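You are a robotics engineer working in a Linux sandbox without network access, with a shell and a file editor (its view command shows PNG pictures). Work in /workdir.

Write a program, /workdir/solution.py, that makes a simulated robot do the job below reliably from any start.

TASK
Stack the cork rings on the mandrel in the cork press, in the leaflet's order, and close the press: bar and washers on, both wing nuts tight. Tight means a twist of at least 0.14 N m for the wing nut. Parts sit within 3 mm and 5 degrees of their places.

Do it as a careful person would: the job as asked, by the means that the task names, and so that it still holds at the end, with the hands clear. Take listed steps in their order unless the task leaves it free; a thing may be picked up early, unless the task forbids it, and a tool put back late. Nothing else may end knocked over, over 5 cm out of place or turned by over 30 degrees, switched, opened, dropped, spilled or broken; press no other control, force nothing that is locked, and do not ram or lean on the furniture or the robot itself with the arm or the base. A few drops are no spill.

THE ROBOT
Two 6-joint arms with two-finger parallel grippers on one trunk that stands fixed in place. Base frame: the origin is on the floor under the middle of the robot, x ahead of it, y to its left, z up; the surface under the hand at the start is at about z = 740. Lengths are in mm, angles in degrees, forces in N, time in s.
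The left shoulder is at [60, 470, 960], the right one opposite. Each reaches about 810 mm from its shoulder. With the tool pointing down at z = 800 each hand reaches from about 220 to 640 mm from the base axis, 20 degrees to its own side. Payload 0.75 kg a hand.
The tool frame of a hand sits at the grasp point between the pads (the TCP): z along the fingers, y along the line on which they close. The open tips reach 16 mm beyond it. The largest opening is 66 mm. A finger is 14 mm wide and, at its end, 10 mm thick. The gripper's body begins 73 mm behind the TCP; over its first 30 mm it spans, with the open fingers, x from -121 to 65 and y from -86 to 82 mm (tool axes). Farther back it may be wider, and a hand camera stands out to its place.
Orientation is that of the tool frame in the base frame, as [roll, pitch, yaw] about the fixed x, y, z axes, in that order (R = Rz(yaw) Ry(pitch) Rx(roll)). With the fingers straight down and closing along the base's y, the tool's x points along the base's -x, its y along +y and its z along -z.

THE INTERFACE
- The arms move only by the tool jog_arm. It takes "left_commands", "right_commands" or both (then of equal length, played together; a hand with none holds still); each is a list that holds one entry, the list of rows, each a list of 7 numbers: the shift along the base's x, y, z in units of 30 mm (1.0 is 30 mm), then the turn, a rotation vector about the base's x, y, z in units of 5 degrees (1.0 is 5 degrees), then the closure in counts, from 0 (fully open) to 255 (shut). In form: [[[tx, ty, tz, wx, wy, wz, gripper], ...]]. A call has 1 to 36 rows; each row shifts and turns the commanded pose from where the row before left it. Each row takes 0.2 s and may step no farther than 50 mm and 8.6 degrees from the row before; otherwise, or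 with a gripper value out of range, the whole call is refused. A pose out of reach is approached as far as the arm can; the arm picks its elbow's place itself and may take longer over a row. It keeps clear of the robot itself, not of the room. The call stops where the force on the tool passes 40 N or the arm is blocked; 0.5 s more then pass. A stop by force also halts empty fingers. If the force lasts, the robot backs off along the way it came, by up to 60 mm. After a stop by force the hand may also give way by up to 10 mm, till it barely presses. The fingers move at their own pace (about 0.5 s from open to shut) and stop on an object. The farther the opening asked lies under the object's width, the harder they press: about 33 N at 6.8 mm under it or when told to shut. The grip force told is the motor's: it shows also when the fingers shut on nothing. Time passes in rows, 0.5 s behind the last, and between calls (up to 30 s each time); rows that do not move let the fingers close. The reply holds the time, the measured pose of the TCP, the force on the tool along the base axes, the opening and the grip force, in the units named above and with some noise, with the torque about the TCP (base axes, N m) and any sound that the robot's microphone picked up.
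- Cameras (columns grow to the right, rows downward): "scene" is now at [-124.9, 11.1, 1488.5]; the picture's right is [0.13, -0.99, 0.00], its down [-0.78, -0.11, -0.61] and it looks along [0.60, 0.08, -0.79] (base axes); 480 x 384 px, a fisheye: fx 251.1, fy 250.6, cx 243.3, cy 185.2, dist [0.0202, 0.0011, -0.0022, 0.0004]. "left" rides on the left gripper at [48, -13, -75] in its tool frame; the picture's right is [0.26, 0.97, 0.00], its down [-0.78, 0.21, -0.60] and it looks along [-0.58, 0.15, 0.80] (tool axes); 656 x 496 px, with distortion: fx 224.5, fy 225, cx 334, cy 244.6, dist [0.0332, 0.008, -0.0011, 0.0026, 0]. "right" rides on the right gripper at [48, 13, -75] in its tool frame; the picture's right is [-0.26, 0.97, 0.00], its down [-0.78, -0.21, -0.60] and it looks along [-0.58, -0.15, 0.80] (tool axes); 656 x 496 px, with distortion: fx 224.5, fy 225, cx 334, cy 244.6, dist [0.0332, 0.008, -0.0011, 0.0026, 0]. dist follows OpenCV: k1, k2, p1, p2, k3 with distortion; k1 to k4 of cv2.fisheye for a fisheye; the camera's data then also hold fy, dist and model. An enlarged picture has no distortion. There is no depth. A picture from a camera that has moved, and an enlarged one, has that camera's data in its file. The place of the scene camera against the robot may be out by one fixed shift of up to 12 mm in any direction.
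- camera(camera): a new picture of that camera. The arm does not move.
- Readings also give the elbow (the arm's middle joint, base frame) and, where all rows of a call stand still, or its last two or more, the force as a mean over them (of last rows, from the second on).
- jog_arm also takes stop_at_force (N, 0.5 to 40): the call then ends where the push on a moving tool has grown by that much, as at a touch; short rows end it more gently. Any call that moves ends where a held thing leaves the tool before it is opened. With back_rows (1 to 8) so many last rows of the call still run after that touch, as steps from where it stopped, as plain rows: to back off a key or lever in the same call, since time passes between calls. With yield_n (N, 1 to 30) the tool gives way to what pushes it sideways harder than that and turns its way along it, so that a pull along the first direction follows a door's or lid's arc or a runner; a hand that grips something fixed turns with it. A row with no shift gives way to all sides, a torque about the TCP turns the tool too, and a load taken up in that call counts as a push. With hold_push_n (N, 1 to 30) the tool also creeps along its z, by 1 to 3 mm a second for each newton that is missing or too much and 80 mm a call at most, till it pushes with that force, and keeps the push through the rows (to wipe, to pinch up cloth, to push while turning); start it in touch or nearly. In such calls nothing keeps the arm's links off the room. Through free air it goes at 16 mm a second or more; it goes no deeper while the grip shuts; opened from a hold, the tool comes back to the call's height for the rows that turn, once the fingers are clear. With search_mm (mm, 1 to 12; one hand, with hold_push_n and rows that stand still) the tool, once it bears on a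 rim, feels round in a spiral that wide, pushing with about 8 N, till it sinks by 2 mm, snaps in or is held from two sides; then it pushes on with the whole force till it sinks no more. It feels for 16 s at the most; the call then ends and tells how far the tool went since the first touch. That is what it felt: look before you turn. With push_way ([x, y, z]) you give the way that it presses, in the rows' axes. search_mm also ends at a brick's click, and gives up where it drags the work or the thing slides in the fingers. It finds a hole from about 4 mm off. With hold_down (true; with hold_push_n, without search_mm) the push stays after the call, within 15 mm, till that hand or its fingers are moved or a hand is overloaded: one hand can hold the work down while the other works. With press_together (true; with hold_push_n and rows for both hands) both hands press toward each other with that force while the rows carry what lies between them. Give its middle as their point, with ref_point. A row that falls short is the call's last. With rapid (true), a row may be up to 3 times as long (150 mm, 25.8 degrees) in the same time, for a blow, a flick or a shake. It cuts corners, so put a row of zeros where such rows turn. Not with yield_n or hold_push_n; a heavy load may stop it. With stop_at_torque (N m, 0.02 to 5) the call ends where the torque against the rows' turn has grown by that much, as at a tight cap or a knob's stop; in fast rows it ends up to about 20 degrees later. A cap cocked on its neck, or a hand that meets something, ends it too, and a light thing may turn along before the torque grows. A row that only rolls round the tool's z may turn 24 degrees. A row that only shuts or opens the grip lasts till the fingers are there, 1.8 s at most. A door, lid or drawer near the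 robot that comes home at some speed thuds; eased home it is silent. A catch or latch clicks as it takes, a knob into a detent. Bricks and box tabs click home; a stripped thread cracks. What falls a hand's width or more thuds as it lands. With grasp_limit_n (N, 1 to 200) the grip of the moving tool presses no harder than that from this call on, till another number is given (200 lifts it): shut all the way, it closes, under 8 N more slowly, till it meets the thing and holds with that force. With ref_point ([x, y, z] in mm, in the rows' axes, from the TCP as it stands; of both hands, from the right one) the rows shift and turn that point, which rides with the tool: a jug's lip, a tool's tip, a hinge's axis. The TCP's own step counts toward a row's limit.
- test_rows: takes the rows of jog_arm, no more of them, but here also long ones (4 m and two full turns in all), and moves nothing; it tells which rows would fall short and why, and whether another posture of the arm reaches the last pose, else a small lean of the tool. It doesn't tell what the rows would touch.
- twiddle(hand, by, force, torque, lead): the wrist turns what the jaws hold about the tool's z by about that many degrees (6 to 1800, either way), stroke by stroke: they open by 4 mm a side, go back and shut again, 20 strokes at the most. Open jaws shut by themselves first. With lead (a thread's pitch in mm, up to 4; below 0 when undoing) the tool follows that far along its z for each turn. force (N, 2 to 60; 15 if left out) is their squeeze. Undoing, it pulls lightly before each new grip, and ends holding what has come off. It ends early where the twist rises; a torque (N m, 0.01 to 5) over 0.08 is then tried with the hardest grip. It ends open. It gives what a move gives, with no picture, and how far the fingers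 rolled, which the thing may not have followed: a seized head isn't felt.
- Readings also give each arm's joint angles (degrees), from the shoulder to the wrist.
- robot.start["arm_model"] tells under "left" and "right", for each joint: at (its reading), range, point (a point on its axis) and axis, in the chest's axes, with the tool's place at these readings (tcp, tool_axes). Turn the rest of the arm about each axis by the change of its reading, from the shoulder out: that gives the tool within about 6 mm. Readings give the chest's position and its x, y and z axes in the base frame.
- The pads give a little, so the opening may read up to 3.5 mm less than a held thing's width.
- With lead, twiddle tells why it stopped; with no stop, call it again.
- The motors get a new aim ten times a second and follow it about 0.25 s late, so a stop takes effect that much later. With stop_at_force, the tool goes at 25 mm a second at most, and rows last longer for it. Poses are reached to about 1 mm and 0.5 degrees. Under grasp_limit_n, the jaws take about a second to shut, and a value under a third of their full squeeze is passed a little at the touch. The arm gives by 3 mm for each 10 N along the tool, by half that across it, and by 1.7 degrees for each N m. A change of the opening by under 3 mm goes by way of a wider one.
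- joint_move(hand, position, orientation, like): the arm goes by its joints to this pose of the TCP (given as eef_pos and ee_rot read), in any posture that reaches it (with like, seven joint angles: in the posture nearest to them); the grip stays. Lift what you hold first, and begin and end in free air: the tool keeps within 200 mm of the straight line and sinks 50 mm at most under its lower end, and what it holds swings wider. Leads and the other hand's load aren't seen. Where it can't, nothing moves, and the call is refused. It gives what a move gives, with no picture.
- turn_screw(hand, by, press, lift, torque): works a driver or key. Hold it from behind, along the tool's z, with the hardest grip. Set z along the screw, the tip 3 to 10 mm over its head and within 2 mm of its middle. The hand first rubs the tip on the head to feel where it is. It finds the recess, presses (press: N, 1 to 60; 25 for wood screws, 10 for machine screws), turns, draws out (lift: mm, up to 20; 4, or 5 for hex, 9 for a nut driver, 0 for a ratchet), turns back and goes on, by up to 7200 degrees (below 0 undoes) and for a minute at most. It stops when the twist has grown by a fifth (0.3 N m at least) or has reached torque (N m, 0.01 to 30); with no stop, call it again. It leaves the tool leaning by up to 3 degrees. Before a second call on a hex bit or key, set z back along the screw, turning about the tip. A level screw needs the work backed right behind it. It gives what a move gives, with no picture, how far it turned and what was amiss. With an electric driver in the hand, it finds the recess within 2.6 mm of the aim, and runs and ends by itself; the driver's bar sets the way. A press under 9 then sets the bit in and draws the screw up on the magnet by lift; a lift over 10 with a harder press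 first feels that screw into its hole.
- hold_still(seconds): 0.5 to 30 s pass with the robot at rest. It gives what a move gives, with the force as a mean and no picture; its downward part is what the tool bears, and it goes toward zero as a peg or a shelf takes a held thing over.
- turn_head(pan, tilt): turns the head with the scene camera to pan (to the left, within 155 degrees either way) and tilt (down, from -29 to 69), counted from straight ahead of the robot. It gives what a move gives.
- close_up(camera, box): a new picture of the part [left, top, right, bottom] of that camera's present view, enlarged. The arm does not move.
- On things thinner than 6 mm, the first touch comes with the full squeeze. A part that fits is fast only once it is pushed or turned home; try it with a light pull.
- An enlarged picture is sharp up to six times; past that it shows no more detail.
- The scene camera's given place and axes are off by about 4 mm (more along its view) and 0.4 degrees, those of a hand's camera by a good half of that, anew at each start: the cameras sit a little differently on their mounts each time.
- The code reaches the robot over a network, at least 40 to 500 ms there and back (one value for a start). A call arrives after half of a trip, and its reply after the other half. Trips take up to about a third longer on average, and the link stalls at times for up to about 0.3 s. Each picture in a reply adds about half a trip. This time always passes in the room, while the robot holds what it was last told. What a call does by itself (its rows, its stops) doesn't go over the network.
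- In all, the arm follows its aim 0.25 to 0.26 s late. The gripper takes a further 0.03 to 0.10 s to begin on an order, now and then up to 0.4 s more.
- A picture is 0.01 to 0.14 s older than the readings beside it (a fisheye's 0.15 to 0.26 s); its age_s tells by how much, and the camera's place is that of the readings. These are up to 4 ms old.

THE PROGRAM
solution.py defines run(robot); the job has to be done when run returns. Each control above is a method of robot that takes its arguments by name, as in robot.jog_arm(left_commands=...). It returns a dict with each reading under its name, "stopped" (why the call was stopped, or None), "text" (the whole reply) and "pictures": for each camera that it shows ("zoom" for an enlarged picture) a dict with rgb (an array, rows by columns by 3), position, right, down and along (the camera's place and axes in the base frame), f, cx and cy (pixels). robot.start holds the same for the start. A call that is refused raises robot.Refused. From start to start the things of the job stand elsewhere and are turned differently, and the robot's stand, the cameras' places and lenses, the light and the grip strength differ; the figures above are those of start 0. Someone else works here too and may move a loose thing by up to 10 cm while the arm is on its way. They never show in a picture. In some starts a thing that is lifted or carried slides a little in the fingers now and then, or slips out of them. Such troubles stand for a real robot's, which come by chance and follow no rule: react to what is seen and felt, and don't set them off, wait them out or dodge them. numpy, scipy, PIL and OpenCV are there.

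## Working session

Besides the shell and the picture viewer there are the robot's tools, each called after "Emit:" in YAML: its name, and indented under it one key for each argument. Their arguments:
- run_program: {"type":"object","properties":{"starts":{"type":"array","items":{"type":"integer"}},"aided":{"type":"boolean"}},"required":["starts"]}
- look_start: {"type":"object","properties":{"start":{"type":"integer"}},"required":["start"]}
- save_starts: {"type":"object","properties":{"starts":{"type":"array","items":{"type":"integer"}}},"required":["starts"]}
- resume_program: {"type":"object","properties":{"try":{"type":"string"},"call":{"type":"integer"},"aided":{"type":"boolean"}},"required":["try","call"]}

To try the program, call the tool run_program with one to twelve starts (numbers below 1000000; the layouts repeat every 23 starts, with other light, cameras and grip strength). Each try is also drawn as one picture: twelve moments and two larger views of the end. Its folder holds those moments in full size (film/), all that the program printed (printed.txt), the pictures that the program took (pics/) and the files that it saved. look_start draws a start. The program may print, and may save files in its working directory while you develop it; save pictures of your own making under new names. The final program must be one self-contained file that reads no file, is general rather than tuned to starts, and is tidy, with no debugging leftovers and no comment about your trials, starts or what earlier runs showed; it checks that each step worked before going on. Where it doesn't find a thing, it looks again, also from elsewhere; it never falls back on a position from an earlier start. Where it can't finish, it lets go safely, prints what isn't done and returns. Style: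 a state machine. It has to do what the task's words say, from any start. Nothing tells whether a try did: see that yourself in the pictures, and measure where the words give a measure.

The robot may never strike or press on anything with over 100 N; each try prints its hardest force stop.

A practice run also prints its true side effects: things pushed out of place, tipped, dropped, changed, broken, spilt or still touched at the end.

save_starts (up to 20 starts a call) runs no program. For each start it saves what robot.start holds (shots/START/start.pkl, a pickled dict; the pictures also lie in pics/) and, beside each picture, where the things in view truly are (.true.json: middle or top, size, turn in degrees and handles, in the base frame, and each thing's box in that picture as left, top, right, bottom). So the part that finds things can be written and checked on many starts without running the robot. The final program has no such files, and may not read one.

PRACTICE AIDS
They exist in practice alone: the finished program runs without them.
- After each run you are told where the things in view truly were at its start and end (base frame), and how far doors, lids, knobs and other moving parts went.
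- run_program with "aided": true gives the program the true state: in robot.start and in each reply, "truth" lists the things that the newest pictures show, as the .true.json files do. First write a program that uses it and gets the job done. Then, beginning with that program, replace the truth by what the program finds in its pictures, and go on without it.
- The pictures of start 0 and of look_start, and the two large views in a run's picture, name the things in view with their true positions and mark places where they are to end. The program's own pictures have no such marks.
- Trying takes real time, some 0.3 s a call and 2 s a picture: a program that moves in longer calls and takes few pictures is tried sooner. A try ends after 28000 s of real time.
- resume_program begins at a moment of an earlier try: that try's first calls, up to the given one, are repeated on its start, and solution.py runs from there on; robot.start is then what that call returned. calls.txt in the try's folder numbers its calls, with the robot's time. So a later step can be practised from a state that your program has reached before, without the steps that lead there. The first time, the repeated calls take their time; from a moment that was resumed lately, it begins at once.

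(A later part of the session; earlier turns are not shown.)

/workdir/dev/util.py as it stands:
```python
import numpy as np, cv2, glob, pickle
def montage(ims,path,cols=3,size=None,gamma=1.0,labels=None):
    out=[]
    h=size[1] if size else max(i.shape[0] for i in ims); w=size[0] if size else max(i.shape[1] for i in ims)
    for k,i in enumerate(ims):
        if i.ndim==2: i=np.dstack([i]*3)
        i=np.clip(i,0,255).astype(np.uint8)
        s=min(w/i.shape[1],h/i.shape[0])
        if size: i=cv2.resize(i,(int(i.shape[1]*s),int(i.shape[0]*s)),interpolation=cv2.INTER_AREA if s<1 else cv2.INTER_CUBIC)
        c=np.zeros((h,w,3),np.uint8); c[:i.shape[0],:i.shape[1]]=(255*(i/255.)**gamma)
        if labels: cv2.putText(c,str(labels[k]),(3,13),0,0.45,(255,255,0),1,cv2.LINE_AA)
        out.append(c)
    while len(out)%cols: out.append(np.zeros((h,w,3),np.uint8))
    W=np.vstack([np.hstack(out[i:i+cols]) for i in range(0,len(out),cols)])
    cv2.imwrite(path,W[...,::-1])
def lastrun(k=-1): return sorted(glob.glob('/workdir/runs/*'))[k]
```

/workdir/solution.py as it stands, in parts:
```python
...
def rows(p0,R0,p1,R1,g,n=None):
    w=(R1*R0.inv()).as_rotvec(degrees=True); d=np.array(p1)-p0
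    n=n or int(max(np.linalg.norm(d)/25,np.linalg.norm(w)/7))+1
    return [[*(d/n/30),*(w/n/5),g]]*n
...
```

View /workdir/pics/a.png

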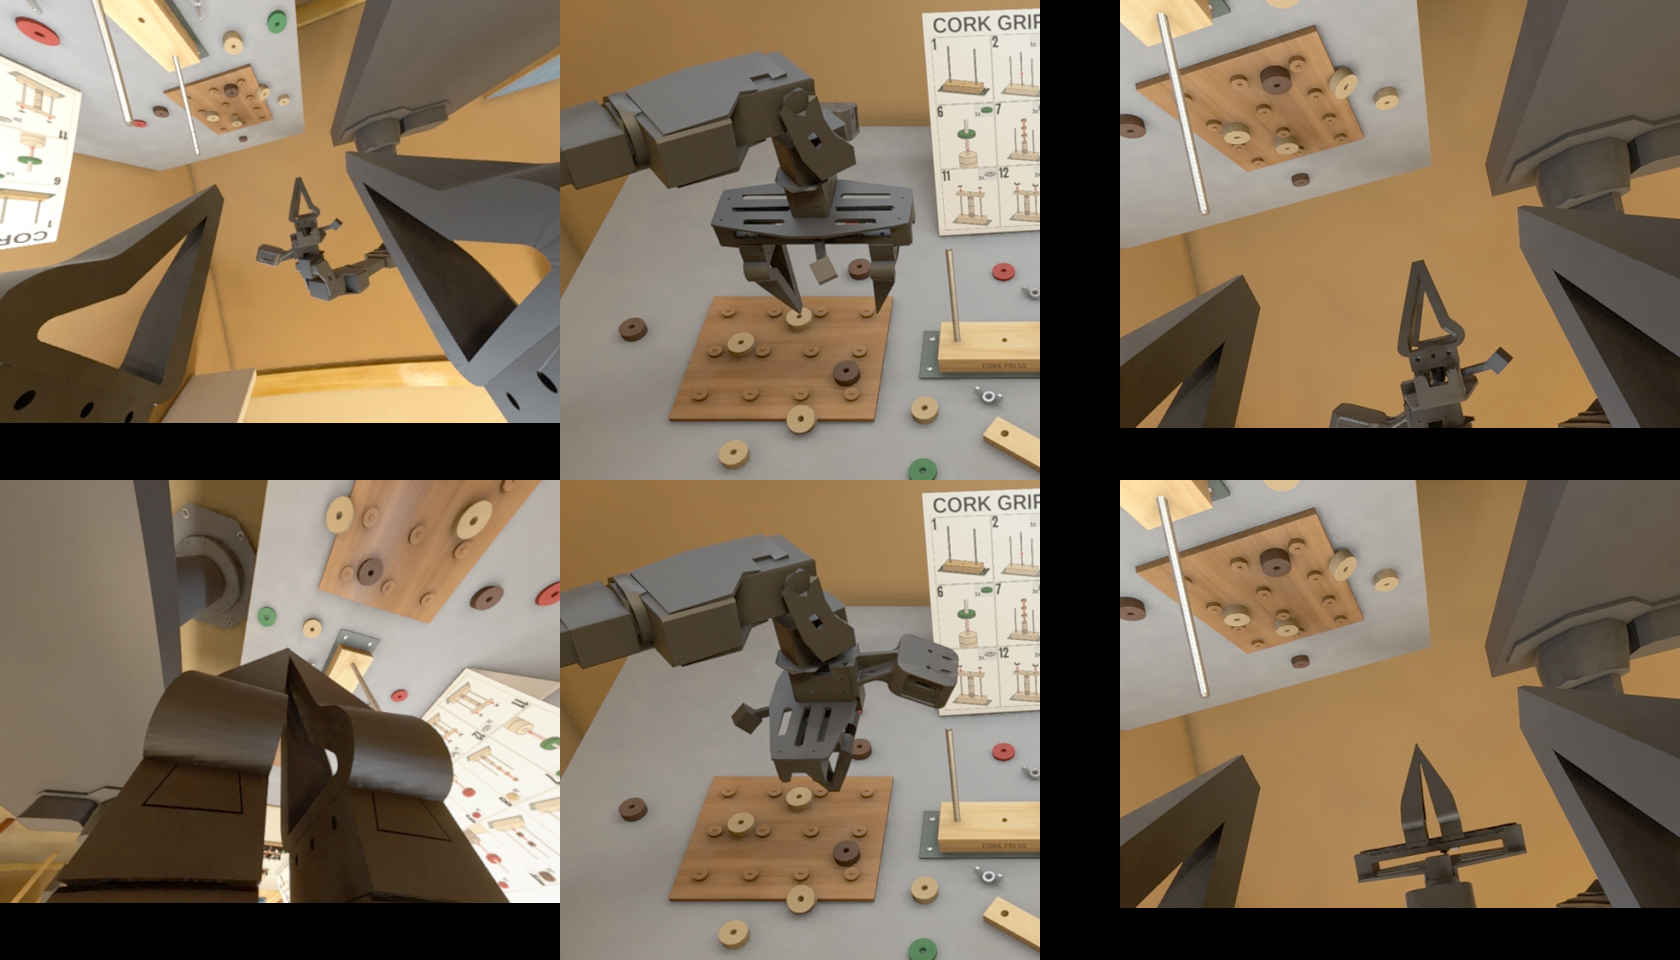

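```bash
cd /workdir; cat > dev/pnp1.py <<'EOF'
import pickle, json, numpy as np, cv2
from scipy.spatial.transform import Rotation as Rot
from scipy.optimize import least_squares
np.set_printoptions(precision=1,suppress=True,linewidth=200)
for s,c in ((1,'left'),(3,'right')):
    st=pickle.load(open(f'shots/{s}/start.pkl','rb'))
    p=st['pictures'][c]; T=json.load(open(f'shots/{s}/pics/000_{c}.true.json'))['things']
    print(p['f'],p['fy'],p['cx'],p['cy'],p['dist'].tolist(),p['rgb'].shape)
    T=[t for t in T if 'box' in t and ('ring' in t['name'] or 'washer' in t['name'] or 'nut' in t['name'])]
    P=np.array([t['centre'] for t in T]); uv=np.array([[(t['box'][0]+t['box'][2])/2,(t['box'][1]+t['box'][3])/2] for t in T])
    R0=np.array([p['right'],p['down'],p['along']]).T
    K=np.array([[p['f'],0,p['cx']],[0,p['fy'],p['cy']],[0,0,1]])
    q=(P-p['position'])@R0
    print(np.c_[uv,cv2.projectPoints(q,np.zeros(3),np.zeros(3),K,p['dist'])[0][:,0]-uv, q[:,:2]/q[:,2:]*p['f']+[p['cx'],p['cy']]-uv].T)
for s in range(0,23,3):
    st=pickle.load(open(f'shots/{s}/start.pkl','rb'))
    print(s,[(round(p['f']),np.round(p['dist'],3).tolist()) for p in st['pictures'].values()])
    for c in ('left',):
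        p=st['pictures'][c]; R=Rot.from_euler('xyz',st[c+'_ee_rot'],degrees=True).as_matrix()
        print('    ',R.T@(p['position']-st[c+'_eef_pos']),np.round(R.T@p['along'],3).tolist(),np.round(R.T@p['right'],3).tolist(),p['rgb'].shape)
EOF
python3 dev/pnp1.py
```

```text
224.5 225.0 334.0 244.6 [0.0332, 0.008, -0.0011, 0.0026, 0.0] (496, 656, 3)
[[385.  456.5 313.  179.  178.5 236.5 486.5 313.5 377.5]
 [215.5 152.    5.  139.5  63.5 173.   12.  194.  151. ]
 [ -0.3   2.1  20.3  10.8  21.4   5.7   6.3   2.7   5. ]
 [ 15.   23.2  12.   -2.    3.4   3.3  38.    9.   14.7]
 [ -0.5  -0.2  19.8  13.4  25.5   6.2  -2.2   2.7   4.6]
 [ 15.   24.6  21.6   0.6  10.1   4.1  48.4   9.2  15.5]]
224.5 225.0 334.0 244.6 [0.0332, 0.008, -0.0011, 0.0026, 0.0] (496, 656, 3)
[[672.5 605.  508.  546.  553.  620.5 504.  450.  229. ]
 [ 33.  109.5 175.5   0.5 164.5 175.  141.   -5.  168. ]
 [  0.7   6.7   9.1  -6.1  10.4  18.6   7.   -2.   11.5]
 [  4.9   3.4  12.4  17.    4.6   8.3   5.2  14.7  19.1]
 [-40.9 -14.8   3.2 -22.1  -0.9  -5.5   0.6  -8.7  12. ]
 [ 30.4  13.8  14.3  34.5   8.5  13.5   8.9  27.9  19.6]]
0 [(251, [0.02, 0.001, -0.002, 0.0]), (224, [0.033, 0.008, -0.001, 0.003, 0.0]), (224, [0.033, 0.008, -0.001, 0.003, 0.0])]
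     [ 45.6 -11.3 -75. ] [-0.577, 0.154, 0.802] [0.257, 0.967, -0.001] (496, 656, 3)
3 [(251, [0.02, 0.001, -0.002, 0.0]), (224, [0.033, 0.008, -0.001, 0.003, 0.0]), (224, [0.033, 0.008, -0.001, 0.003, 0.0])]
     [ 48.3 -11.2 -75.7] [-0.575, 0.153, 0.804] [0.257, 0.966, -0.001] (496, 656, 3)
6 [(251, [0.02, 0.001, -0.002, 0.0]), (224, [0.033, 0.008, -0.001, 0.003, 0.0]), (224, [0.033, 0.008, -0.001, 0.003, 0.0])]
     [ 48.2 -11.4 -75.5] [-0.578, 0.152, 0.802] [0.254, 0.967, -0.0] (496, 656, 3)
9 [(251, [0.02, 0.001, -0.002, 0.0]), (224, [0.033, 0.008, -0.001, 0.003, 0.0]), (224, [0.033, 0.008, -0.001, 0.003, 0.0])]
     [ 48.2 -13.  -75.8] [-0.577, 0.152, 0.803] [0.255, 0.967, 0.0] (496, 656, 3)
12 [(251, [0.02, 0.001, -0.002, 0.0]), (224, [0.033, 0.008, -0.001, 0.003, 0.0]), (224, [0.033, 0.008, -0.001, 0.003, 0.0])]
     [ 46.2 -14.6 -75.1] [-0.573, 0.154, 0.805] [0.257, 0.966, -0.002] (496, 656, 3)
15 [(251, [0.02, 0.001, -0.002, 0.0]), (224, [0.033, 0.008, -0.001, 0.003, 0.0]), (224, [0.033, 0.008, -0.001, 0.003, 0.0])]
     [ 47.1 -11.5 -73.7] [-0.577, 0.153, 0.802] [0.257, 0.966, 0.001] (496, 656, 3)
18 [(251, [0.02, 0.001, -0.002, 0.0]), (224, [0.033, 0.008, -0.001, 0.003, 0.0]), (224, [0.033, 0.008, -0.001, 0.003, 0.0])]
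     [ 46.6 -13.2 -76.7] [-0.576, 0.154, 0.803] [0.257, 0.966, -0.001] (496, 656, 3)
21 [(251, [0.02, 0.001, -0.002, 0.0]), (224, [0.033, 0.008, -0.001, 0.003, 0.0]), (224, [0.033, 0.008, -0.001, 0.003, 0.0])]
     [ 47.7 -13.  -76.1] [-0.576, 0.153, 0.803] [0.255, 0.967, -0.001] (496, 656, 3)
```

```bash
cd /workdir/dev; python3 -c "
from util import *
import json
I=[]
for s,c in ((1,'left'),(3,'right')):
    st=pickle.load(open(f'../shots/{s}/start.pkl','rb')); im=st['pictures'][c]['rgb'].copy()
    for t in json.load(open(f'../shots/{s}/pics/000_{c}.true.json'))['things']:
        if 'box' in t: b=t['box']; cv2.rectangle(im,tuple(b[:2]),tuple(b[2:]),(255,0,255),1)
    I.append(im)
A=np.array([pickle.load(open(f'../shots/{s}/start.pkl','rb'))['pictures']['left']['rgb'].max(2)<60 for s in range(23)]).mean(0)*255
I.append(A)
montage(I,'../pics/a.png',3)"
```

```text
(no output)
```

View /workdir/pics/a.png

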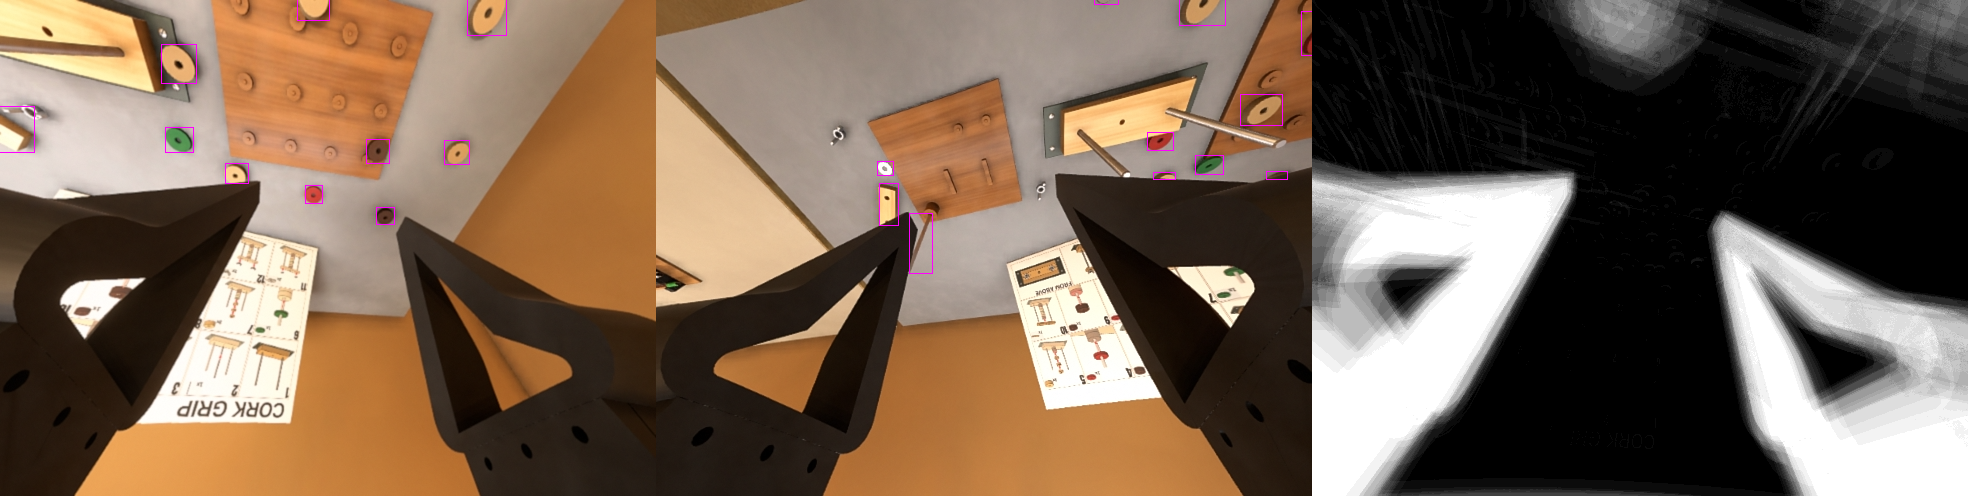

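```bash
cd /workdir
cat > dev/base0.py <<'EOF'
import numpy as np, cv2, pickle
from scipy.spatial.transform import Rotation as Rot
from scipy.optimize import least_squares
np.set_printoptions(precision=2,suppress=True,linewidth=200)
def rx(a): c,s=np.cos(np.radians(a)),np.sin(np.radians(a)); return np.array([[1,0,0],[0,c,-s],[0,s,c]])
def ry(a): c,s=np.cos(np.radians(a)),np.sin(np.radians(a)); return np.array([[c,0,s],[0,1,0],[-s,0,c]])
def rz(a): c,s=np.cos(np.radians(a)),np.sin(np.radians(a)); return np.array([[c,-s,0],[s,c,0],[0,0,1]])
def rv(w): return Rot.from_rotvec(w,degrees=True).as_matrix()
def lg(R): return Rot.from_matrix(R).as_rotvec(degrees=True)
SIDE={'left':1,'right':-1}
def joints(r,h):
    q=np.array(r[h+'_joint angles'])[[0,1,3,4,5,6]]; q[[0,3,5]]*=-SIDE[h]; return q
def pose(r,h): return np.array(r[h+'_eef_pos']), Rot.from_euler('xyz',r[h+'_ee_rot'],degrees=True).as_matrix()
def fk(h,q,full=False):
    S=np.array([60,470*SIDE[h],960.]); R1=rz(q[0]); R2=R1@ry(q[1]); R3=R2@ry(q[2]); R4=R3@rz(q[3]); R5=R4@ry(q[4]); R6=R5@rz(q[5])
    E=S+R2@[59.55,0,300]; W=E+R3@[0,0,300]; p=W+R6@[0,0,199.7]
    if full: return p,R6,np.array([S,S,E,W,W,W]),np.array([R1[:,2],R1[:,1],R1[:,1],R3[:,2],R4[:,1],R6[:,2]])
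    return p,R6
def ik(h,p,R):
    W=np.array(p)-199.7*R[:,2]-[60,470*SIDE[h],960.]; d=np.linalg.norm(W); a=np.hypot(59.55,300)
    if d>a+300-6: return None
    q1=np.degrees(np.arctan2(W[1],W[0])); t=np.degrees(np.arctan2(np.hypot(W[0],W[1]),W[2]))
    A=np.degrees(np.arccos((a*a+d*d-300**2)/(2*a*d))); B=np.degrees(np.arccos((300**2+d*d-a*a)/(2*300*d)))
    q2=t-A-np.degrees(np.arctan2(59.55,300)); q3=t+B-q2
    M=(rz(q1)@ry(q2+q3)).T@R
    return np.array([q1,q2,q3,np.degrees(np.arctan2(M[1,2],M[0,2])),np.degrees(np.arccos(M[2,2])),np.degrees(np.arctan2(M[2,1],-M[2,0]))])
def tool(az,tilt,roll=0): return rz(az)@ry(180-tilt)@rz(roll)
def rows_through(poses,g):
    out=[]
    for (p0,R0),(p1,R1) in zip(poses,poses[1:]):
        w=lg(R1@R0.T); d=np.array(p1)-p0; n=int(max(np.linalg.norm(d)/45,np.linalg.norm(w)/8.3))+1
        out+=[[*map(float,d/n/30),*map(float,w/n/5),g]]*n
    return out
def jog(robot,h,rows,**k):
    for i in range(0,len(rows),36): r=robot.jog_arm(**{h+'_commands':[rows[i:i+36]]},**k)
    return r
def jpath(h,q0,q1,step=4):
    n=int(np.abs((q1-q0)*[1,1,1,.6,.6,.6]).max()/step)+2
    s=np.linspace(0,1,n+1); s=s*s*(3-2*s)*.5+s*.5
    return [fk(h,q0+(q1-q0)*t) for t in s]
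EOF
cat > dev/e1.py <<'EOF'
def run(robot):
    r=robot.start; log=[]; rng=np.random.default_rng(1)
    robot.turn_head(pan=0,tilt=48)
    park={h:ik(h,[300,480*SIDE[h],1080],tool(0,0)) for h in SIDE}
    for h in SIDE: r=jog(robot,h,rows_through(jpath(h,joints(r,h),park[h]),0))
    for h in SIDE:
        k=0; cmd=park[h]
        while k<22:
            low=h=='left' and k>=14
            p=np.array([rng.uniform(330,560),rng.uniform(-50,450)*SIDE[h] if h=='left' else rng.uniform(-200,100),rng.uniform(1010,1050)])
            if low: p=np.array([rng.uniform(380,600),rng.uniform(300,450),rng.uniform(850,900)])
            az=np.degrees(np.arctan2(p[1]-470*SIDE[h],p[0]-60))
            R=tool(az+rng.uniform(-50,50),rng.uniform(0,30 if low else 40),rng.uniform(-70,70))
            q=ik(h,p,R)
            if q is None or q[4]<15 or q[4]>120 or abs(q[3])>80: continue
            pc=p+R@[48,0,-75]; al=R@[-.58,0,.8]
            P=np.array([t['centre'] for t in robot.start['truth'] if 'ring' in t['name']]); d=(P-pc)/np.linalg.norm(P-pc,axis=1)[:,None]
            if ((d@al>.6)&(d@R@[-.78,0,-.6]<-.1)).sum()<7: continue
            if k==14 and h=='left':
                mid=ik(h,[450,400,1020],tool(0,10)); r=jog(robot,h,rows_through(jpath(h,cmd,mid),0)); cmd=mid
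            r=jog(robot,h,rows_through(jpath(h,cmd,q),0)); cmd=q
            r1=r
            amp=np.array([.5,.7,.7,1,1,1])*rng.choice([-1,1],6)
            seq=[q]+[q+amp*a*(-1)**i for i,a in enumerate(np.linspace(1.3,.3,10))]+[q,q]
            r=jog(robot,h,rows_through([fk(h,x) for x in seq],0))
            c=robot.camera(camera=h); log.append(dict(h=h,q=q,r1=r1,r=r,c=c)); k+=1
        if h=='left':
            r=jog(robot,h,rows_through(jpath(h,cmd,mid),0)); cmd=mid
        r=jog(robot,h,rows_through(jpath(h,cmd,park[h]),0))
    pickle.dump(log,open('out.pkl','wb'))
EOF
cat dev/base0.py dev/e1.py > solution.py
```

```text
(no output)
```

Emit:
run_program:
  starts: [1,4,18]
  aided: true

```text
start 1: the program ran to its end; ended at 322 s after 139 calls; force stops 0; side effects: none; picture: runs/007_start1/film.png
truly, at the start (base frame, mm): burl cork ring middle [591.0, 445.0, 746.0], turned -141.0 degrees; burl cork ring middle [327.0, 75.0, 746.0], turned 105.0 degrees; trim cork ring middle [318.0, 133.0, 743.0], turned -108.0 degrees; plain cork ring middle [270.0, 236.0, 746.0], turned -123.0 degrees; plain cork ring middle [461.0, 520.0, 746.0], turned 109.0 degrees; plain cork ring middle [340.0, 275.0, 757.0], turned -125.0 degrees; trim cork ring middle [514.0, 100.0, 743.0], turned 40.0 degrees; plain cork ring middle [424.0, 126.0, 750.0], turned -13.0 degrees; plain cork ring middle [552.0, 176.0, 746.0], turned 104.0 degrees; plain cork ring middle [319.0, 469.0, 746.0], turned -150.0 degrees; trim cork ring middle [569.0, 304.0, 743.0], turned -55.0 degrees; burl cork ring middle [474.0, 390.0, 758.0], turned 86.0 degrees; steel mandrel middle [460.0, -324.0, 836.0], turned 97.0 degrees; press bar middle [504.0, -145.0,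 752.0], turned 47.0 degrees; wide washer middle [385.0, -373.0, 746.0], turned -90.0 degrees; wide washer middle [333.0, -96.0, 741.0], turned 90.0 degrees
truly, at the end (base frame, mm): burl cork ring middle [591.0, 445.0, 746.0], turned -141.0 degrees; burl cork ring middle [327.0, 75.0, 746.0], turned 105.0 degrees; trim cork ring middle [318.0, 133.0, 743.0], turned -108.0 degrees; plain cork ring middle [270.0, 236.0, 746.0], turned -123.0 degrees; plain cork ring middle [461.0, 520.0, 746.0], turned 109.0 degrees; plain cork ring middle [340.0, 275.0, 757.0], turned -125.0 degrees; plain cork ring middle [424.0, 126.0, 750.0], turned -13.0 degrees; plain cork ring middle [552.0, 176.0, 746.0], turned 104.0 degrees; plain cork ring middle [319.0, 469.0, 746.0], turned -150.0 degrees; trim cork ring middle [569.0, 304.0, 743.0], turned -55.0 degrees; burl cork ring middle [474.0, 390.0, 758.0], turned 86.0 degrees; steel mandrel middle [460.0, -324.0, 836.0], turned 97.0 degrees; press bar middle [504.0, -145.0, 752.0], turned 47.0 degrees; wide washer middle [385.0, -373.0, 746.0], turned -90.0 degrees; wide washer middle [333.0, -96.0, 741.0], turned 90.0 degrees; wing nut middle [306.0, -59.0, 749.0], turned -5.0 degrees

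start 4: the program ran to its end; ended at 313 s after 139 calls; force stops 0; side effects: none; picture: runs/007_start4/film.png
truly, at the start (base frame, mm): burl cork ring middle [654.0, 352.0, 746.0], turned -68.0 degrees; burl cork ring middle [501.0, 353.0, 754.0], turned 20.0 degrees; trim cork ring middle [419.0, 50.0, 743.0], turned 2.0 degrees; plain cork ring middle [715.0, 290.0, 746.0], turned 90.0 degrees; plain cork ring middle [418.0, -53.0, 746.0], turned -157.0 degrees; plain cork ring middle [620.0, 49.0, 746.0], turned 74.0 degrees; trim cork ring middle [506.0, 97.0, 743.0], turned 127.0 degrees; plain cork ring middle [418.0, 340.0, 751.0], turned -16.0 degrees; plain cork ring middle [511.0, 295.0, 754.0], turned 47.0 degrees; plain cork ring middle [366.0, 229.0, 746.0], turned 160.0 degrees; trim cork ring middle [401.0, 397.0, 743.0], turned -16.0 degrees; burl cork ring middle [545.0, 432.0, 746.0], turned -83.0 degrees; steel mandrel middle [617.0, -380.0, 836.0], turned 92.0 degrees; press bar middle [469.0, -485.0, 747.0], turned -56.0 degrees; wide washer middle [540.0, -151.0, 741.0], turned 41.0 degrees; wide washer middle [423.0, 14.0, 741.0], turned -5.0 degrees
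truly, at the end (base frame, mm): burl cork ring middle [654.0, 352.0, 746.0], turned -68.0 degrees; burl cork ring middle [501.0, 353.0, 754.0], turned 20.0 degrees; trim cork ring middle [419.0, 50.0, 743.0], turned 2.0 degrees; plain cork ring middle [418.0, -53.0, 746.0], turned -157.0 degrees; plain cork ring middle [620.0, 49.0, 746.0], turned 74.0 degrees; trim cork ring middle [506.0, 97.0, 743.0], turned 127.0 degrees; plain cork ring middle [418.0, 340.0, 751.0], turned -16.0 degrees; plain cork ring middle [511.0, 295.0, 754.0], turned 47.0 degrees; plain cork ring middle [366.0, 229.0, 746.0], turned 160.0 degrees; trim cork ring middle [401.0, 397.0, 743.0], turned -16.0 degrees; burl cork ring middle [545.0, 432.0, 746.0], turned -83.0 degrees; steel mandrel middle [617.0, -380.0, 836.0], turned 92.0 degrees; press bar middle [469.0, -485.0, 747.0], turned -56.0 degrees; wide washer middle [423.0, 14.0, 741.0], turned -5.0 degrees; wing nut middle [368.0, -231.0, 749.0], turned 164.0 degrees; wing nut middle [645.0, -274.0, 757.0], turned -67.0 degrees

start 18: the program ran to its end; ended at 308 s after 139 calls; force stops 0; side effects: none; picture: runs/007_start18/film.png
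truly, at the start (base frame, mm): burl cork ring middle [350.0, 428.0, 746.0], turned 170.0 degrees; burl cork ring middle [376.0, 65.0, 746.0], turned 167.0 degrees; trim cork ring middle [323.0, 374.0, 743.0], turned 52.0 degrees; plain cork ring middle [603.0, 136.0, 746.0], turned 46.0 degrees; plain cork ring middle [704.0, 401.0, 746.0], turned 13.0 degrees; plain cork ring middle [336.0, 272.0, 746.0], turned 169.0 degrees; trim cork ring middle [399.0, 338.0, 751.0], turned -158.0 degrees; plain cork ring middle [441.0, 475.0, 746.0], turned -23.0 degrees; plain cork ring middle [325.0, 164.0, 746.0], turned -160.0 degrees; plain cork ring middle [591.0, 57.0, 746.0], turned -25.0 degrees; trim cork ring middle [560.0, 249.0, 756.0], turned -32.0 degrees; burl cork ring middle [497.0, -97.0, 749.0], turned 158.0 degrees; steel mandrel middle [495.0, -311.0, 836.0], turned 96.0 degrees; press bar middle [342.0, -88.0, 751.0], turned -67.0 degrees; wide washer middle [329.0, -145.0, 746.0], turned 102.0 degrees; wing nut middle [440.0, -402.0, 749.0], turned -137.0 degrees
truly, at the end (base frame, mm): burl cork ring middle [350.0, 428.0, 746.0], turned 170.0 degrees; burl cork ring middle [376.0, 65.0, 746.0], turned 167.0 degrees; trim cork ring middle [323.0, 374.0, 743.0], turned 52.0 degrees; plain cork ring middle [603.0, 136.0, 746.0], turned 46.0 degrees; plain cork ring middle [704.0, 401.0, 746.0], turned 13.0 degrees; plain cork ring middle [336.0, 272.0, 746.0], turned 169.0 degrees; trim cork ring middle [399.0, 338.0, 751.0], turned -158.0 degrees; plain cork ring middle [441.0, 475.0, 746.0], turned -23.0 degrees; plain cork ring middle [325.0, 164.0, 746.0], turned -160.0 degrees; plain cork ring middle [591.0, 57.0, 746.0], turned -25.0 degrees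; trim cork ring middle [560.0, 249.0, 756.0], turned -32.0 degrees; burl cork ring middle [497.0, -97.0, 749.0], turned 158.0 degrees; steel mandrel middle [495.0, -311.0, 836.0], turned 96.0 degrees; press bar middle [342.0, -88.0, 751.0], turned -67.0 degrees; wide washer middle [329.0, -145.0, 746.0], turned 102.0 degrees; wide washer middle [615.0, -356.0, 741.0], turned 89.0 degrees
```

```bash
cd /workdir/dev; cat > a1.py <<'EOF'
from base0 import *
from util import *
for d in sorted(glob.glob('../runs/007*'))[:1]:
    L=pickle.load(open(d+'/out.pkl','rb'))
    for e in L[::2]:
        h=e['h']; p,R=fk(h,e['q']); p1,R1=pose(e['r1'],h); p2,R2=pose(e['r'],h); pf,Rf=fk(h,joints(e['r'],h))
        print(h[0],'plain',np.round(p1-p,1),'dith',np.round(p2-p,1),np.round(joints(e['r'],h)-e['q'],1),'F',e['r'][h+'_wrist_force'],'fk',np.round(R2.T@(pf-p2),1),e['r1']['stopped'] or '')
EOF
python3 a1.py
```

```text
l plain [-4.7  4.1  1.4] dith [ 0.3 -0.5  6.1] [ 0.1 -0.4 -0.6 -0.3  0.6  0.5] F [-7.5, 2.4, -4.2] fk [0.6 0.3 0.6] 
l plain [ 5.1 -3.   4.7] dith [0.5 0.2 4.3] [ 0.6  0.6 -1.4 -0.8  1.5  1. ] F [3.6, 0.0, 0.1] fk [-0.7  0.5  0.4] 
l plain [ 5.8 -1.9  1.6] dith [ 3.2 -1.4 -1.6] [-0.1  1.2 -1.4  0.5  1.1 -0.1] F [6.8, -3.7, 1.2] fk [-0.6  0.1 -1.2] 
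l plain [ 3.4 -0.4  2. ] dith [-1.  -0.6  2.1] [ 0.1  0.4 -1.  -0.3  1.2  0.6] F [1.0, -0.9, -1.8] fk [-1.7  0.7  0.3] 
l plain [ 5.2 -1.1 -1.8] dith [ 1.5 -0.7 -1.4] [ 0.3  1.3 -1.5 -0.4  1.3  0.1] F [4.8, -1.6, -0.3] fk [-1.6  1.1  0.1] 
l plain [1.9 1.4 6.5] dith [ 1.2 -0.7  6.6] [-0.2  2.1 -5.   0.9  3.5  0.1] F [-3.5, 2.7, -0.7] fk [-0.7  0.5  0.6] 
l plain [ 5.3 -0.5 -1. ] dith [3.2 0.  1.5] [-0.2  1.1 -1.6  0.9  1.8 -0.1] F [1.4, -1.5, -2.1] fk [0.6 0.4 0.8] 
l plain [ 0.9  2.7 16.3] dith [-1.7  1.4 11.2] [ 0.7 -1.8 -0.3 -0.2  2.6  0.4] F [-1.6, 1.4, 0.2] fk [ 0.4 -0.  -0.2] 
l plain [-3.4  2.2 11.4] dith [-3.5  0.4 11.5] [ 0.5 -1.8 -0.4  0.4  2.4 -0.5] F [-4.1, -0.1, 0.3] fk [-0.6  0.7  0.2] 
l plain [-2.7  0.6 10.1] dith [-3.   1.6  9.8] [ 0.7 -1.  -0.5 -0.2  2.5 -0.3] F [-4.7, 1.4, 0.8] fk [0.1 0.3 0.2] 
l plain [-0.7  1.2  5.6] dith [-1.9  4.6  5.7] [ 0.7 -1.3 -0.2 -3.7  1.4  4.6] F [1.2, 0.2, -2.8] fk [-0.1 -1.4 -0.3] 
r plain [-4.5 -7.8  2.1] dith [-1.6 -1.5  2.7] [-0.5  0.1 -0.8  1.5  1.8 -1.1] F [-4.4, -4.4, -1.9] fk [-0.4  0.3 -0.1] 
r plain [ -0.5   2.5 -10.5] dith [ -1.   -1.5 -12.2] [-0.1  0.8  0.7  0.4 -0.1 -0. ] F [2.5, 2.1, -0.5] fk [-0.3  0.6  0.1] 
r plain [-5.  -2.1  2. ] dith [-1.5  0.5 -1.7] [-0.4 -0.   0.1  1.2  0.5 -0.4] F [-1.3, 0.4, -0.3] fk [-0.5 -0.4 -2.2] 
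r plain [-4.7 -1.3  2.2] dith [-0.6 -1.3  0.7] [-0.1  1.5 -3.1 -0.7  4.2  0.7] F [0.9, 0.4, -0.4] fk [0.3 0.7 0.2] 
r plain [ 3.2 -0.9 -7. ] dith [-0.5  0.1 -3.5] [-0.5  0.9 -0.4  1.3  1.2 -0.5] F [1.4, 1.1, -1.7] fk [ 0.6 -0.3  1. ] 
r plain [-2.5 -4.2  4.4] dith [-1.8 -1.3  2.4] [-0.1 -0.7  0.4  0.8  0.1 -0.9] F [-0.7, -1.0, 0.4] fk [ 1.   0.  -0.3] 
r plain [  1.    2.  -10.7] dith [ 0.4 -2.1 -6. ] [-0.8  1.7 -1.4  1.   2.4 -0.4] F [3.8, 0.7, -2.2] fk [ 0.3 -1.   0.5] 
r plain [-3.9 -1.9  0.1] dith [-1.7 -1.5 -0.5] [-0.4 -0.3  0.5  1.1  0.5 -0.5] F [-5.4, -4.7, -1.6] fk [-0.1  0.3 -1.1] 
r plain [-1.4 -4.8  1.8] dith [-4.1 -0.9  3. ] [-0.3 -0.3 -0.6  2.1  1.  -2. ] F [-5.4, -10.3, -4.0] fk [ 0.2 -0.5  0.2] 
r plain [-1.8 -3.3  2.6] dith [-1.3 -0.5  0.1] [-0.3  2.1 -4.3  0.6  4.5  0.2] F [-10.4, -10.9, -5.6] fk [ 1.1  0.3 -1.4] 
r plain [  3.    0.3 -18.3] dith [  2.3   0.7 -16.9] [-0.7  2.3 -1.1  1.7  2.  -1.2] F [12.1, 8.5, 2.2] fk [ 1.1  0.1 -0.8] 
```

```bash
cd /workdir/dev; cat > a2.py <<'EOF'
from base0 import *
from util import *
import sys
def obs(c,h):
    p=c['pictures'][h]
    T=[t for t in c['truth'] if 'box' in t and 'ring' in t['name']]
    P=np.array([t['centre'] for t in T]); B=np.array([t['box'] for t in T],float)
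    return p,P,B,T
def boxes(p,pos,R,T):
    K=np.array([[p['f'],0,p['cx']],[0,p['fy'],p['cy']],[0,0,1]]); a=np.linspace(0,2*np.pi,32,endpoint=False); out=[]
    for t in T:
        C=np.array([[15.6*np.cos(x),15.6*np.sin(x),s*t['size'][2]/2] for x in a for s in(-1,1)])+t['centre']
        uv=cv2.projectPoints((C-pos)@R,np.zeros(3),np.zeros(3),K,p['dist'])[0][:,0]; out.append([*uv.min(0),*uv.max(0)])
    return np.array(out)
res={}
for d in sorted(glob.glob('../runs/007*')):
    L=pickle.load(open(d+'/out.pkl','rb'))
    for h in SIDE:
        D=[]
        for e in L:
            if e['h']!=h: continue
            p,P,B,T=obs(e['c'],h); ok=[i for i,t in enumerate(T) if t['tilt']==0 and B[i].min()>3 and B[i,2]<650]
            if len(ok)<5: continue
            T=[T[i] for i in ok]; B=B[ok]
            R0=np.array([p['right'],p['down'],p['along']]).T; tcp,Rt=pose(e['r'],h)
            def f(x):
                Dm=rv(x[:3]); return (boxes(p,tcp+x[3:]+Dm@(p['position']-tcp),Dm@R0,T)-B).ravel()
            r=least_squares(f,np.zeros(6),loss='soft_l1'); r=least_squares(f,r.x,loss='cauchy',f_scale=.7)
            sd=np.sqrt(np.diag(np.linalg.inv(r.jac.T@r.jac)))*.4
            D.append(dict(q=joints(e['r'],h),tcp=tcp,Rt=Rt,x=r.x,sd=sd,med=np.median(abs(r.fun)),H=r.jac.T@r.jac/.16,F=e['r'][h+'_wrist_force']))
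        res[d[-2:],h]=D
pickle.dump(res,open('pnp.pkl','wb'))
for k in list(res)[:2]:
    print(k)
    for e in res[k][:14]: print(np.round(e['q']),np.round(e['x'],1),np.round(e['sd'][[0,3]],1),round(e['med'],2))
EOF
python3 a2.py
```

```text
('t1', 'left')
('t1', 'right')
```

```bash
cd /workdir/dev; python3 -c "
from util import *
L=pickle.load(open('../runs/007_start1/out.pkl','rb'))
c=L[0]['c']; print(c.keys()); print(c['truth'][:3])
montage([L[k]['c']['pictures'][L[k]['h']]['rgb'] for k in (0,15,18)],'../pics/a.png',3)
"; ls ../runs/007_start1/pics | head -20
```

```text
dict_keys(['stopped', 'text', 'taken', 'truth', 'pictures'])
[{'name': 'burl cork ring', 'centre': [591.0, 445.0, 746.0], 'size': [31.0, 31.0, 13.0], 'yaw': -141.0, 'tilt': 0, 'foot_top_z': [740.0, 753.0]}, {'name': 'burl cork ring', 'centre': [327.0, 75.0, 746.0], 'size': [31.0, 31.0, 13.0], 'yaw': 105.0, 'tilt': 0, 'foot_top_z': [740.0, 753.0]}, {'name': 'trim cork ring', 'centre': [318.0, 133.0, 743.0], 'size': [31.0, 31.0, 6.0], 'yaw': -108.0, 'tilt': 0, 'foot_top_z': [740.0, 746.0]}]
000_left.json
000_left.png
000_right.json
000_right.png
000_scene.json
000_scene.png
008_left.json
008_left.png
012_left.json
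012_left.png
016_left.json
016_left.png
020_left.json
020_left.png
024_left.json
024_left.png
028_left.json
028_left.png
032_left.json
032_left.png
```

```bash
cd /workdir/dev; cat > view0.py <<'EOF'
from base0 import *
class View:
    def __init__(s,p):
        s.rgb=p['rgb']; s.pos=np.array(p['position'],float); U,_,V=np.linalg.svd(np.array([p['right'],p['down'],p['along']]).T); s.R=U@V
        s.f=np.array([p['f'],p.get('fy',p['f'])]); s.c=np.array([p['cx'],p['cy']]); s.k=p.get('dist'); s.fish=p.get('model')=='fisheye'
    def pixel(s,q):
        z=np.maximum(q[...,2:],1e-3); x=q[...,:2]/z
        if s.k is not None:
            k=s.k; r2=(x*x).sum(-1,keepdims=True)
            if s.fish:
                r=np.sqrt(r2)+1e-9; t=np.arctan(r); x=x/r*t*(1+k[0]*t**2+k[1]*t**4+k[2]*t**6+k[3]*t**8)
            else:
                a,b=x[...,:1],x[...,1:]
                x=x*(1+k[0]*r2+k[1]*r2**2)+np.concatenate([2*k[2]*a*b+k[3]*(r2+2*a*a),k[2]*(r2+2*b*b)+2*k[3]*a*b],-1)
        return x*s.f+s.c
    def project(s,P): return s.pixel((np.asarray(P,float)-s.pos)@s.R)
    def ortho(s,x0,x1,y0,y1,z,res=1.):
        X,Y=np.meshgrid(np.arange(x1,x0,-res),np.arange(y1,y0,-res),indexing='ij')
        uv=s.project(np.stack([X,Y,np.full_like(X,z)],-1)).astype(np.float32)
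        h,w=s.rgb.shape[:2]
        m=np.minimum(np.minimum(uv[...,0],w-1-uv[...,0]),np.minimum(uv[...,1],h-1-uv[...,1]))
        return cv2.remap(s.rgb,uv[...,0],uv[...,1],cv2.INTER_LINEAR),m
EOF
cat > a3.py <<'EOF'
from view0 import *
from util import *
I=[]
for s in range(12):
    o=pickle.load(open(f'../runs/005_start{s}/out.pkl','rb'))
    O=None
    for r in o[2:10]:
        v=View(r['pictures']['zoom']); im,m=v.ortho(230.,780.,-600.,750.,750.,1.)
        if O is None: O=im.copy(); M=m
        else: O[m>M]=im[m>M]; M=np.maximum(M,m)
    I.append(O)
    print(s,[(r['pictures']['zoom']['rgb'].shape[0],int(r['pictures']['zoom']['f'])) for r in o[2:10]]) if s<2 else 0
montage([I[k] for k in (1,2,4,8,9,10)],'../pics/a.png',2,(1000,408))
EOF
python3 a3.py
```

```text
0 [(480, 1164), (480, 1348), (480, 1314), (480, 1078), (480, 1256), (480, 1388), (480, 1362), (480, 1191)]
1 [(480, 1220), (480, 1362), (480, 1268), (480, 1011), (480, 1298), (480, 1398), (480, 1335), (480, 1142)]
```

View /workdir/pics/a.png

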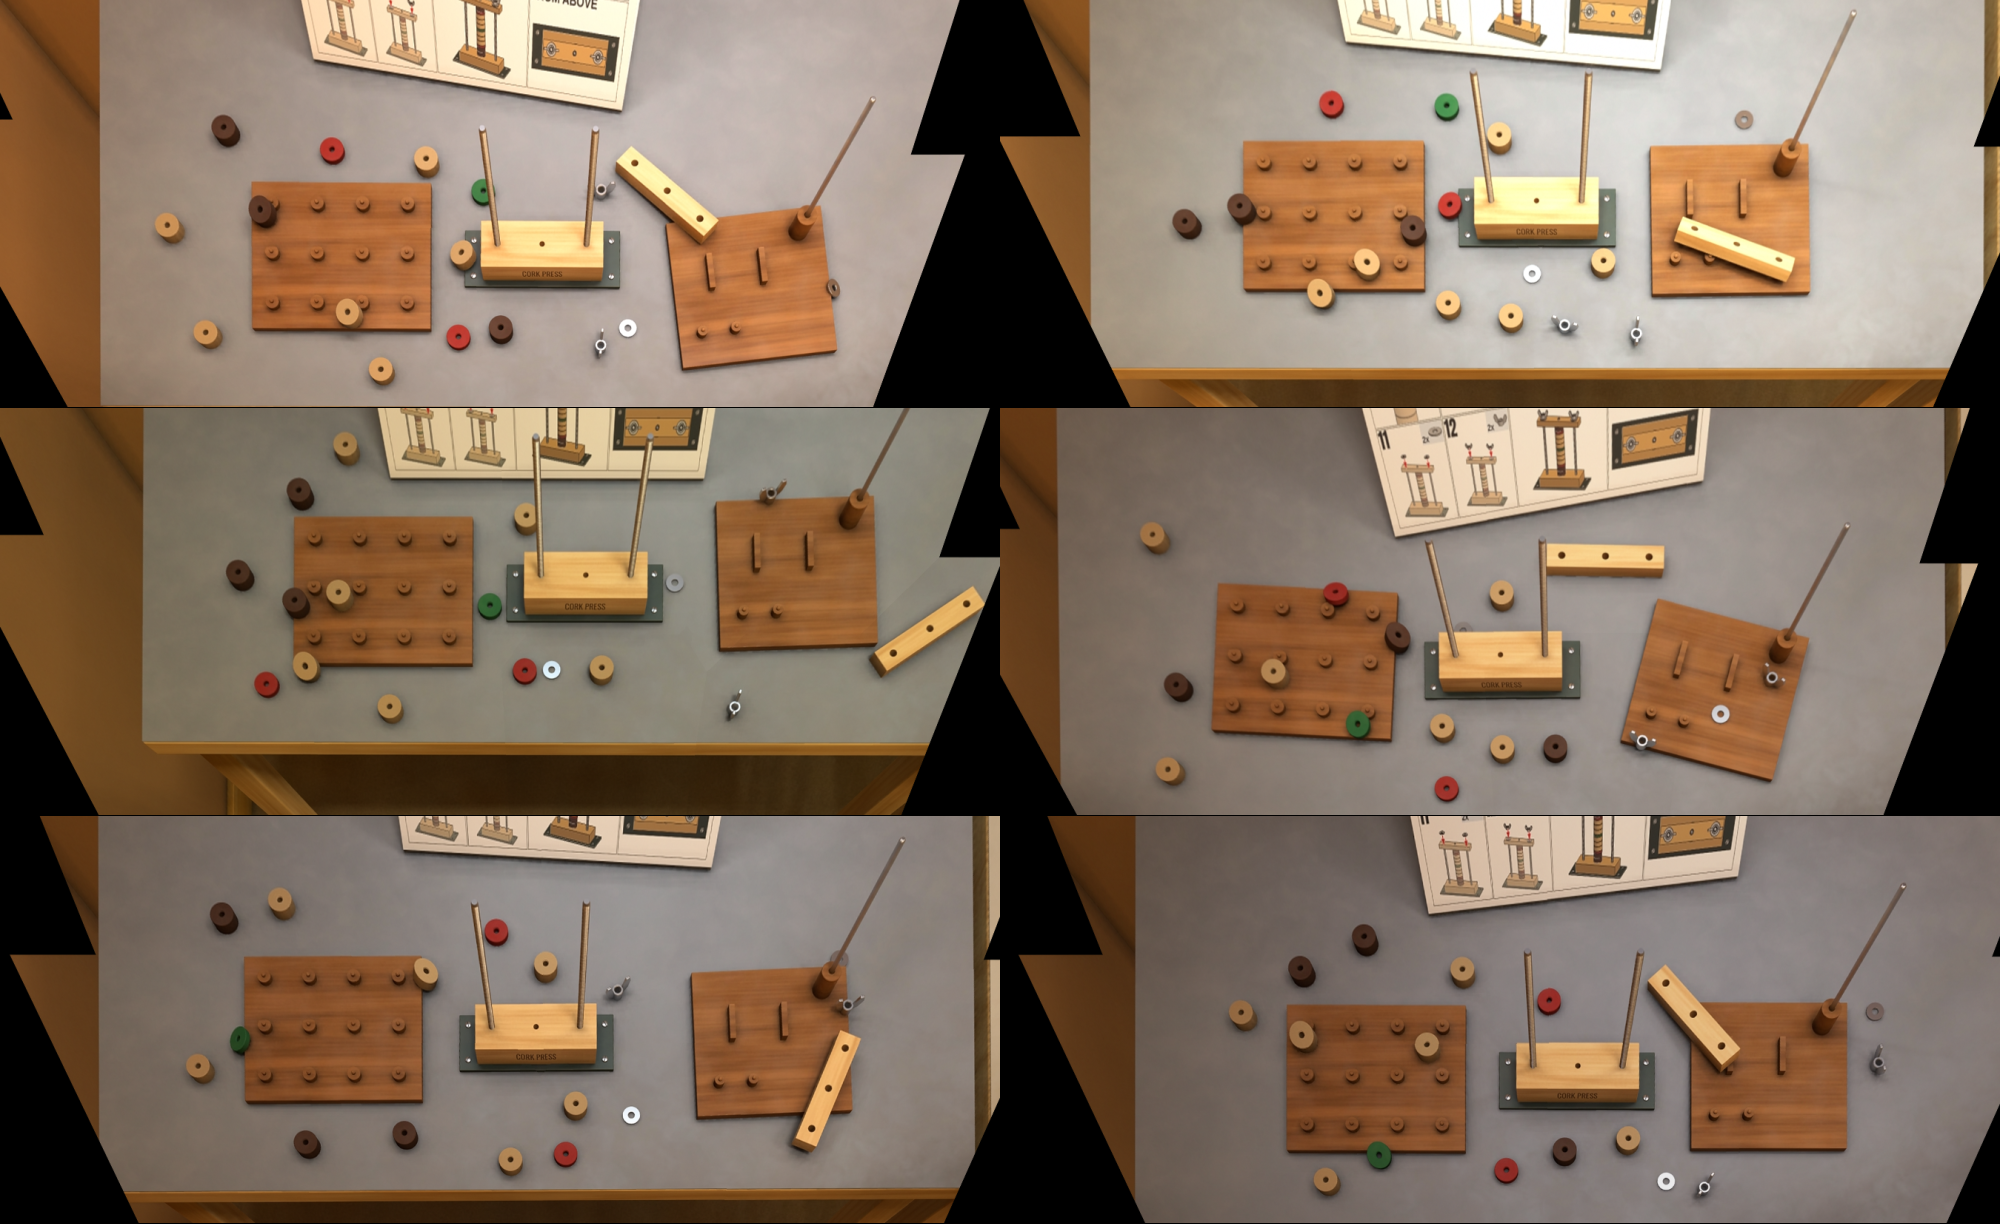

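```bash
cd /workdir/dev; cat > a4.py <<'EOF'
from view0 import *
from util import *
rows={}
for s in range(12):
    o=pickle.load(open(f'../runs/005_start{s}/out.pkl','rb'))
    O=None
    for r in o[2:10]:
        v=View(r['pictures']['zoom']); im,m=v.ortho(230.,780.,-600.,750.,753.,1.)
        if O is None: O=im.copy(); M=m
        else: O[m>M]=im[m>M]; M=np.maximum(M,m)
    Lg=np.log(O+4.); ch=np.dstack([Lg[...,0]-Lg[...,1],Lg[...,1]-Lg[...,2],Lg[...,1]])
    tab=np.median(ch[100:500,200:1100].reshape(-1,3),0)
    for t in o[1]['truth']:
        if 'ring' not in t['name'] and 'bar' not in t['name']: continue
        i,j=int(780-t['centre'][0]),int(750-t['centre'][1])
        if not(20<i<530 and 20<j<1330): continue
        c=np.median(ch[i-7:i+8,j-7:j+8].reshape(-1,3),0)-tab; n=t['name'][:5]
        if n=='trim ': n='green' if c[0]<0 else 'red'
        rows.setdefault(n,[]).append(c)
    b=ch-tab; m=(b[...,0]>.3)&(b[...,0]<.7)&(b[...,1]>.3); m[:100]=0; m[480:]=0; m[:,:250]=0; m[:,1150:]=0
    rows.setdefault('board',[]).append(np.median(b[m],0)); rows.setdefault('tab',[]).append(tab)
for k,v in rows.items(): print(k,len(v),np.percentile(v,[3,50,97],axis=0).T.round(2).tolist())
EOF
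python3 a4.py
```

```text
burl  35 [[0.28, 0.35, 0.55], [0.14, 0.23, 0.64], [-1.67, -0.89, -0.65]]
red 25 [[0.58, 1.02, 1.14], [0.05, 0.08, 0.28], [-1.29, -0.86, -0.54]]
plain 72 [[0.15, 0.19, 0.36], [0.3, 0.36, 0.58], [-0.68, 0.09, 0.27]]
green 11 [[-0.71, -0.68, -0.59], [0.46, 0.5, 0.59], [-0.44, -0.24, -0.1]]
press 12 [[0.09, 0.17, 0.38], [0.32, 0.39, 0.55], [-0.84, 0.46, 0.58]]
board 12 [[0.37, 0.38, 0.4], [0.46, 0.48, 0.51], [-0.34, -0.29, -0.23]]
tab 12 [[0.05, 0.1, 0.12], [0.05, 0.09, 0.19], [4.59, 4.78, 5.11]]
```

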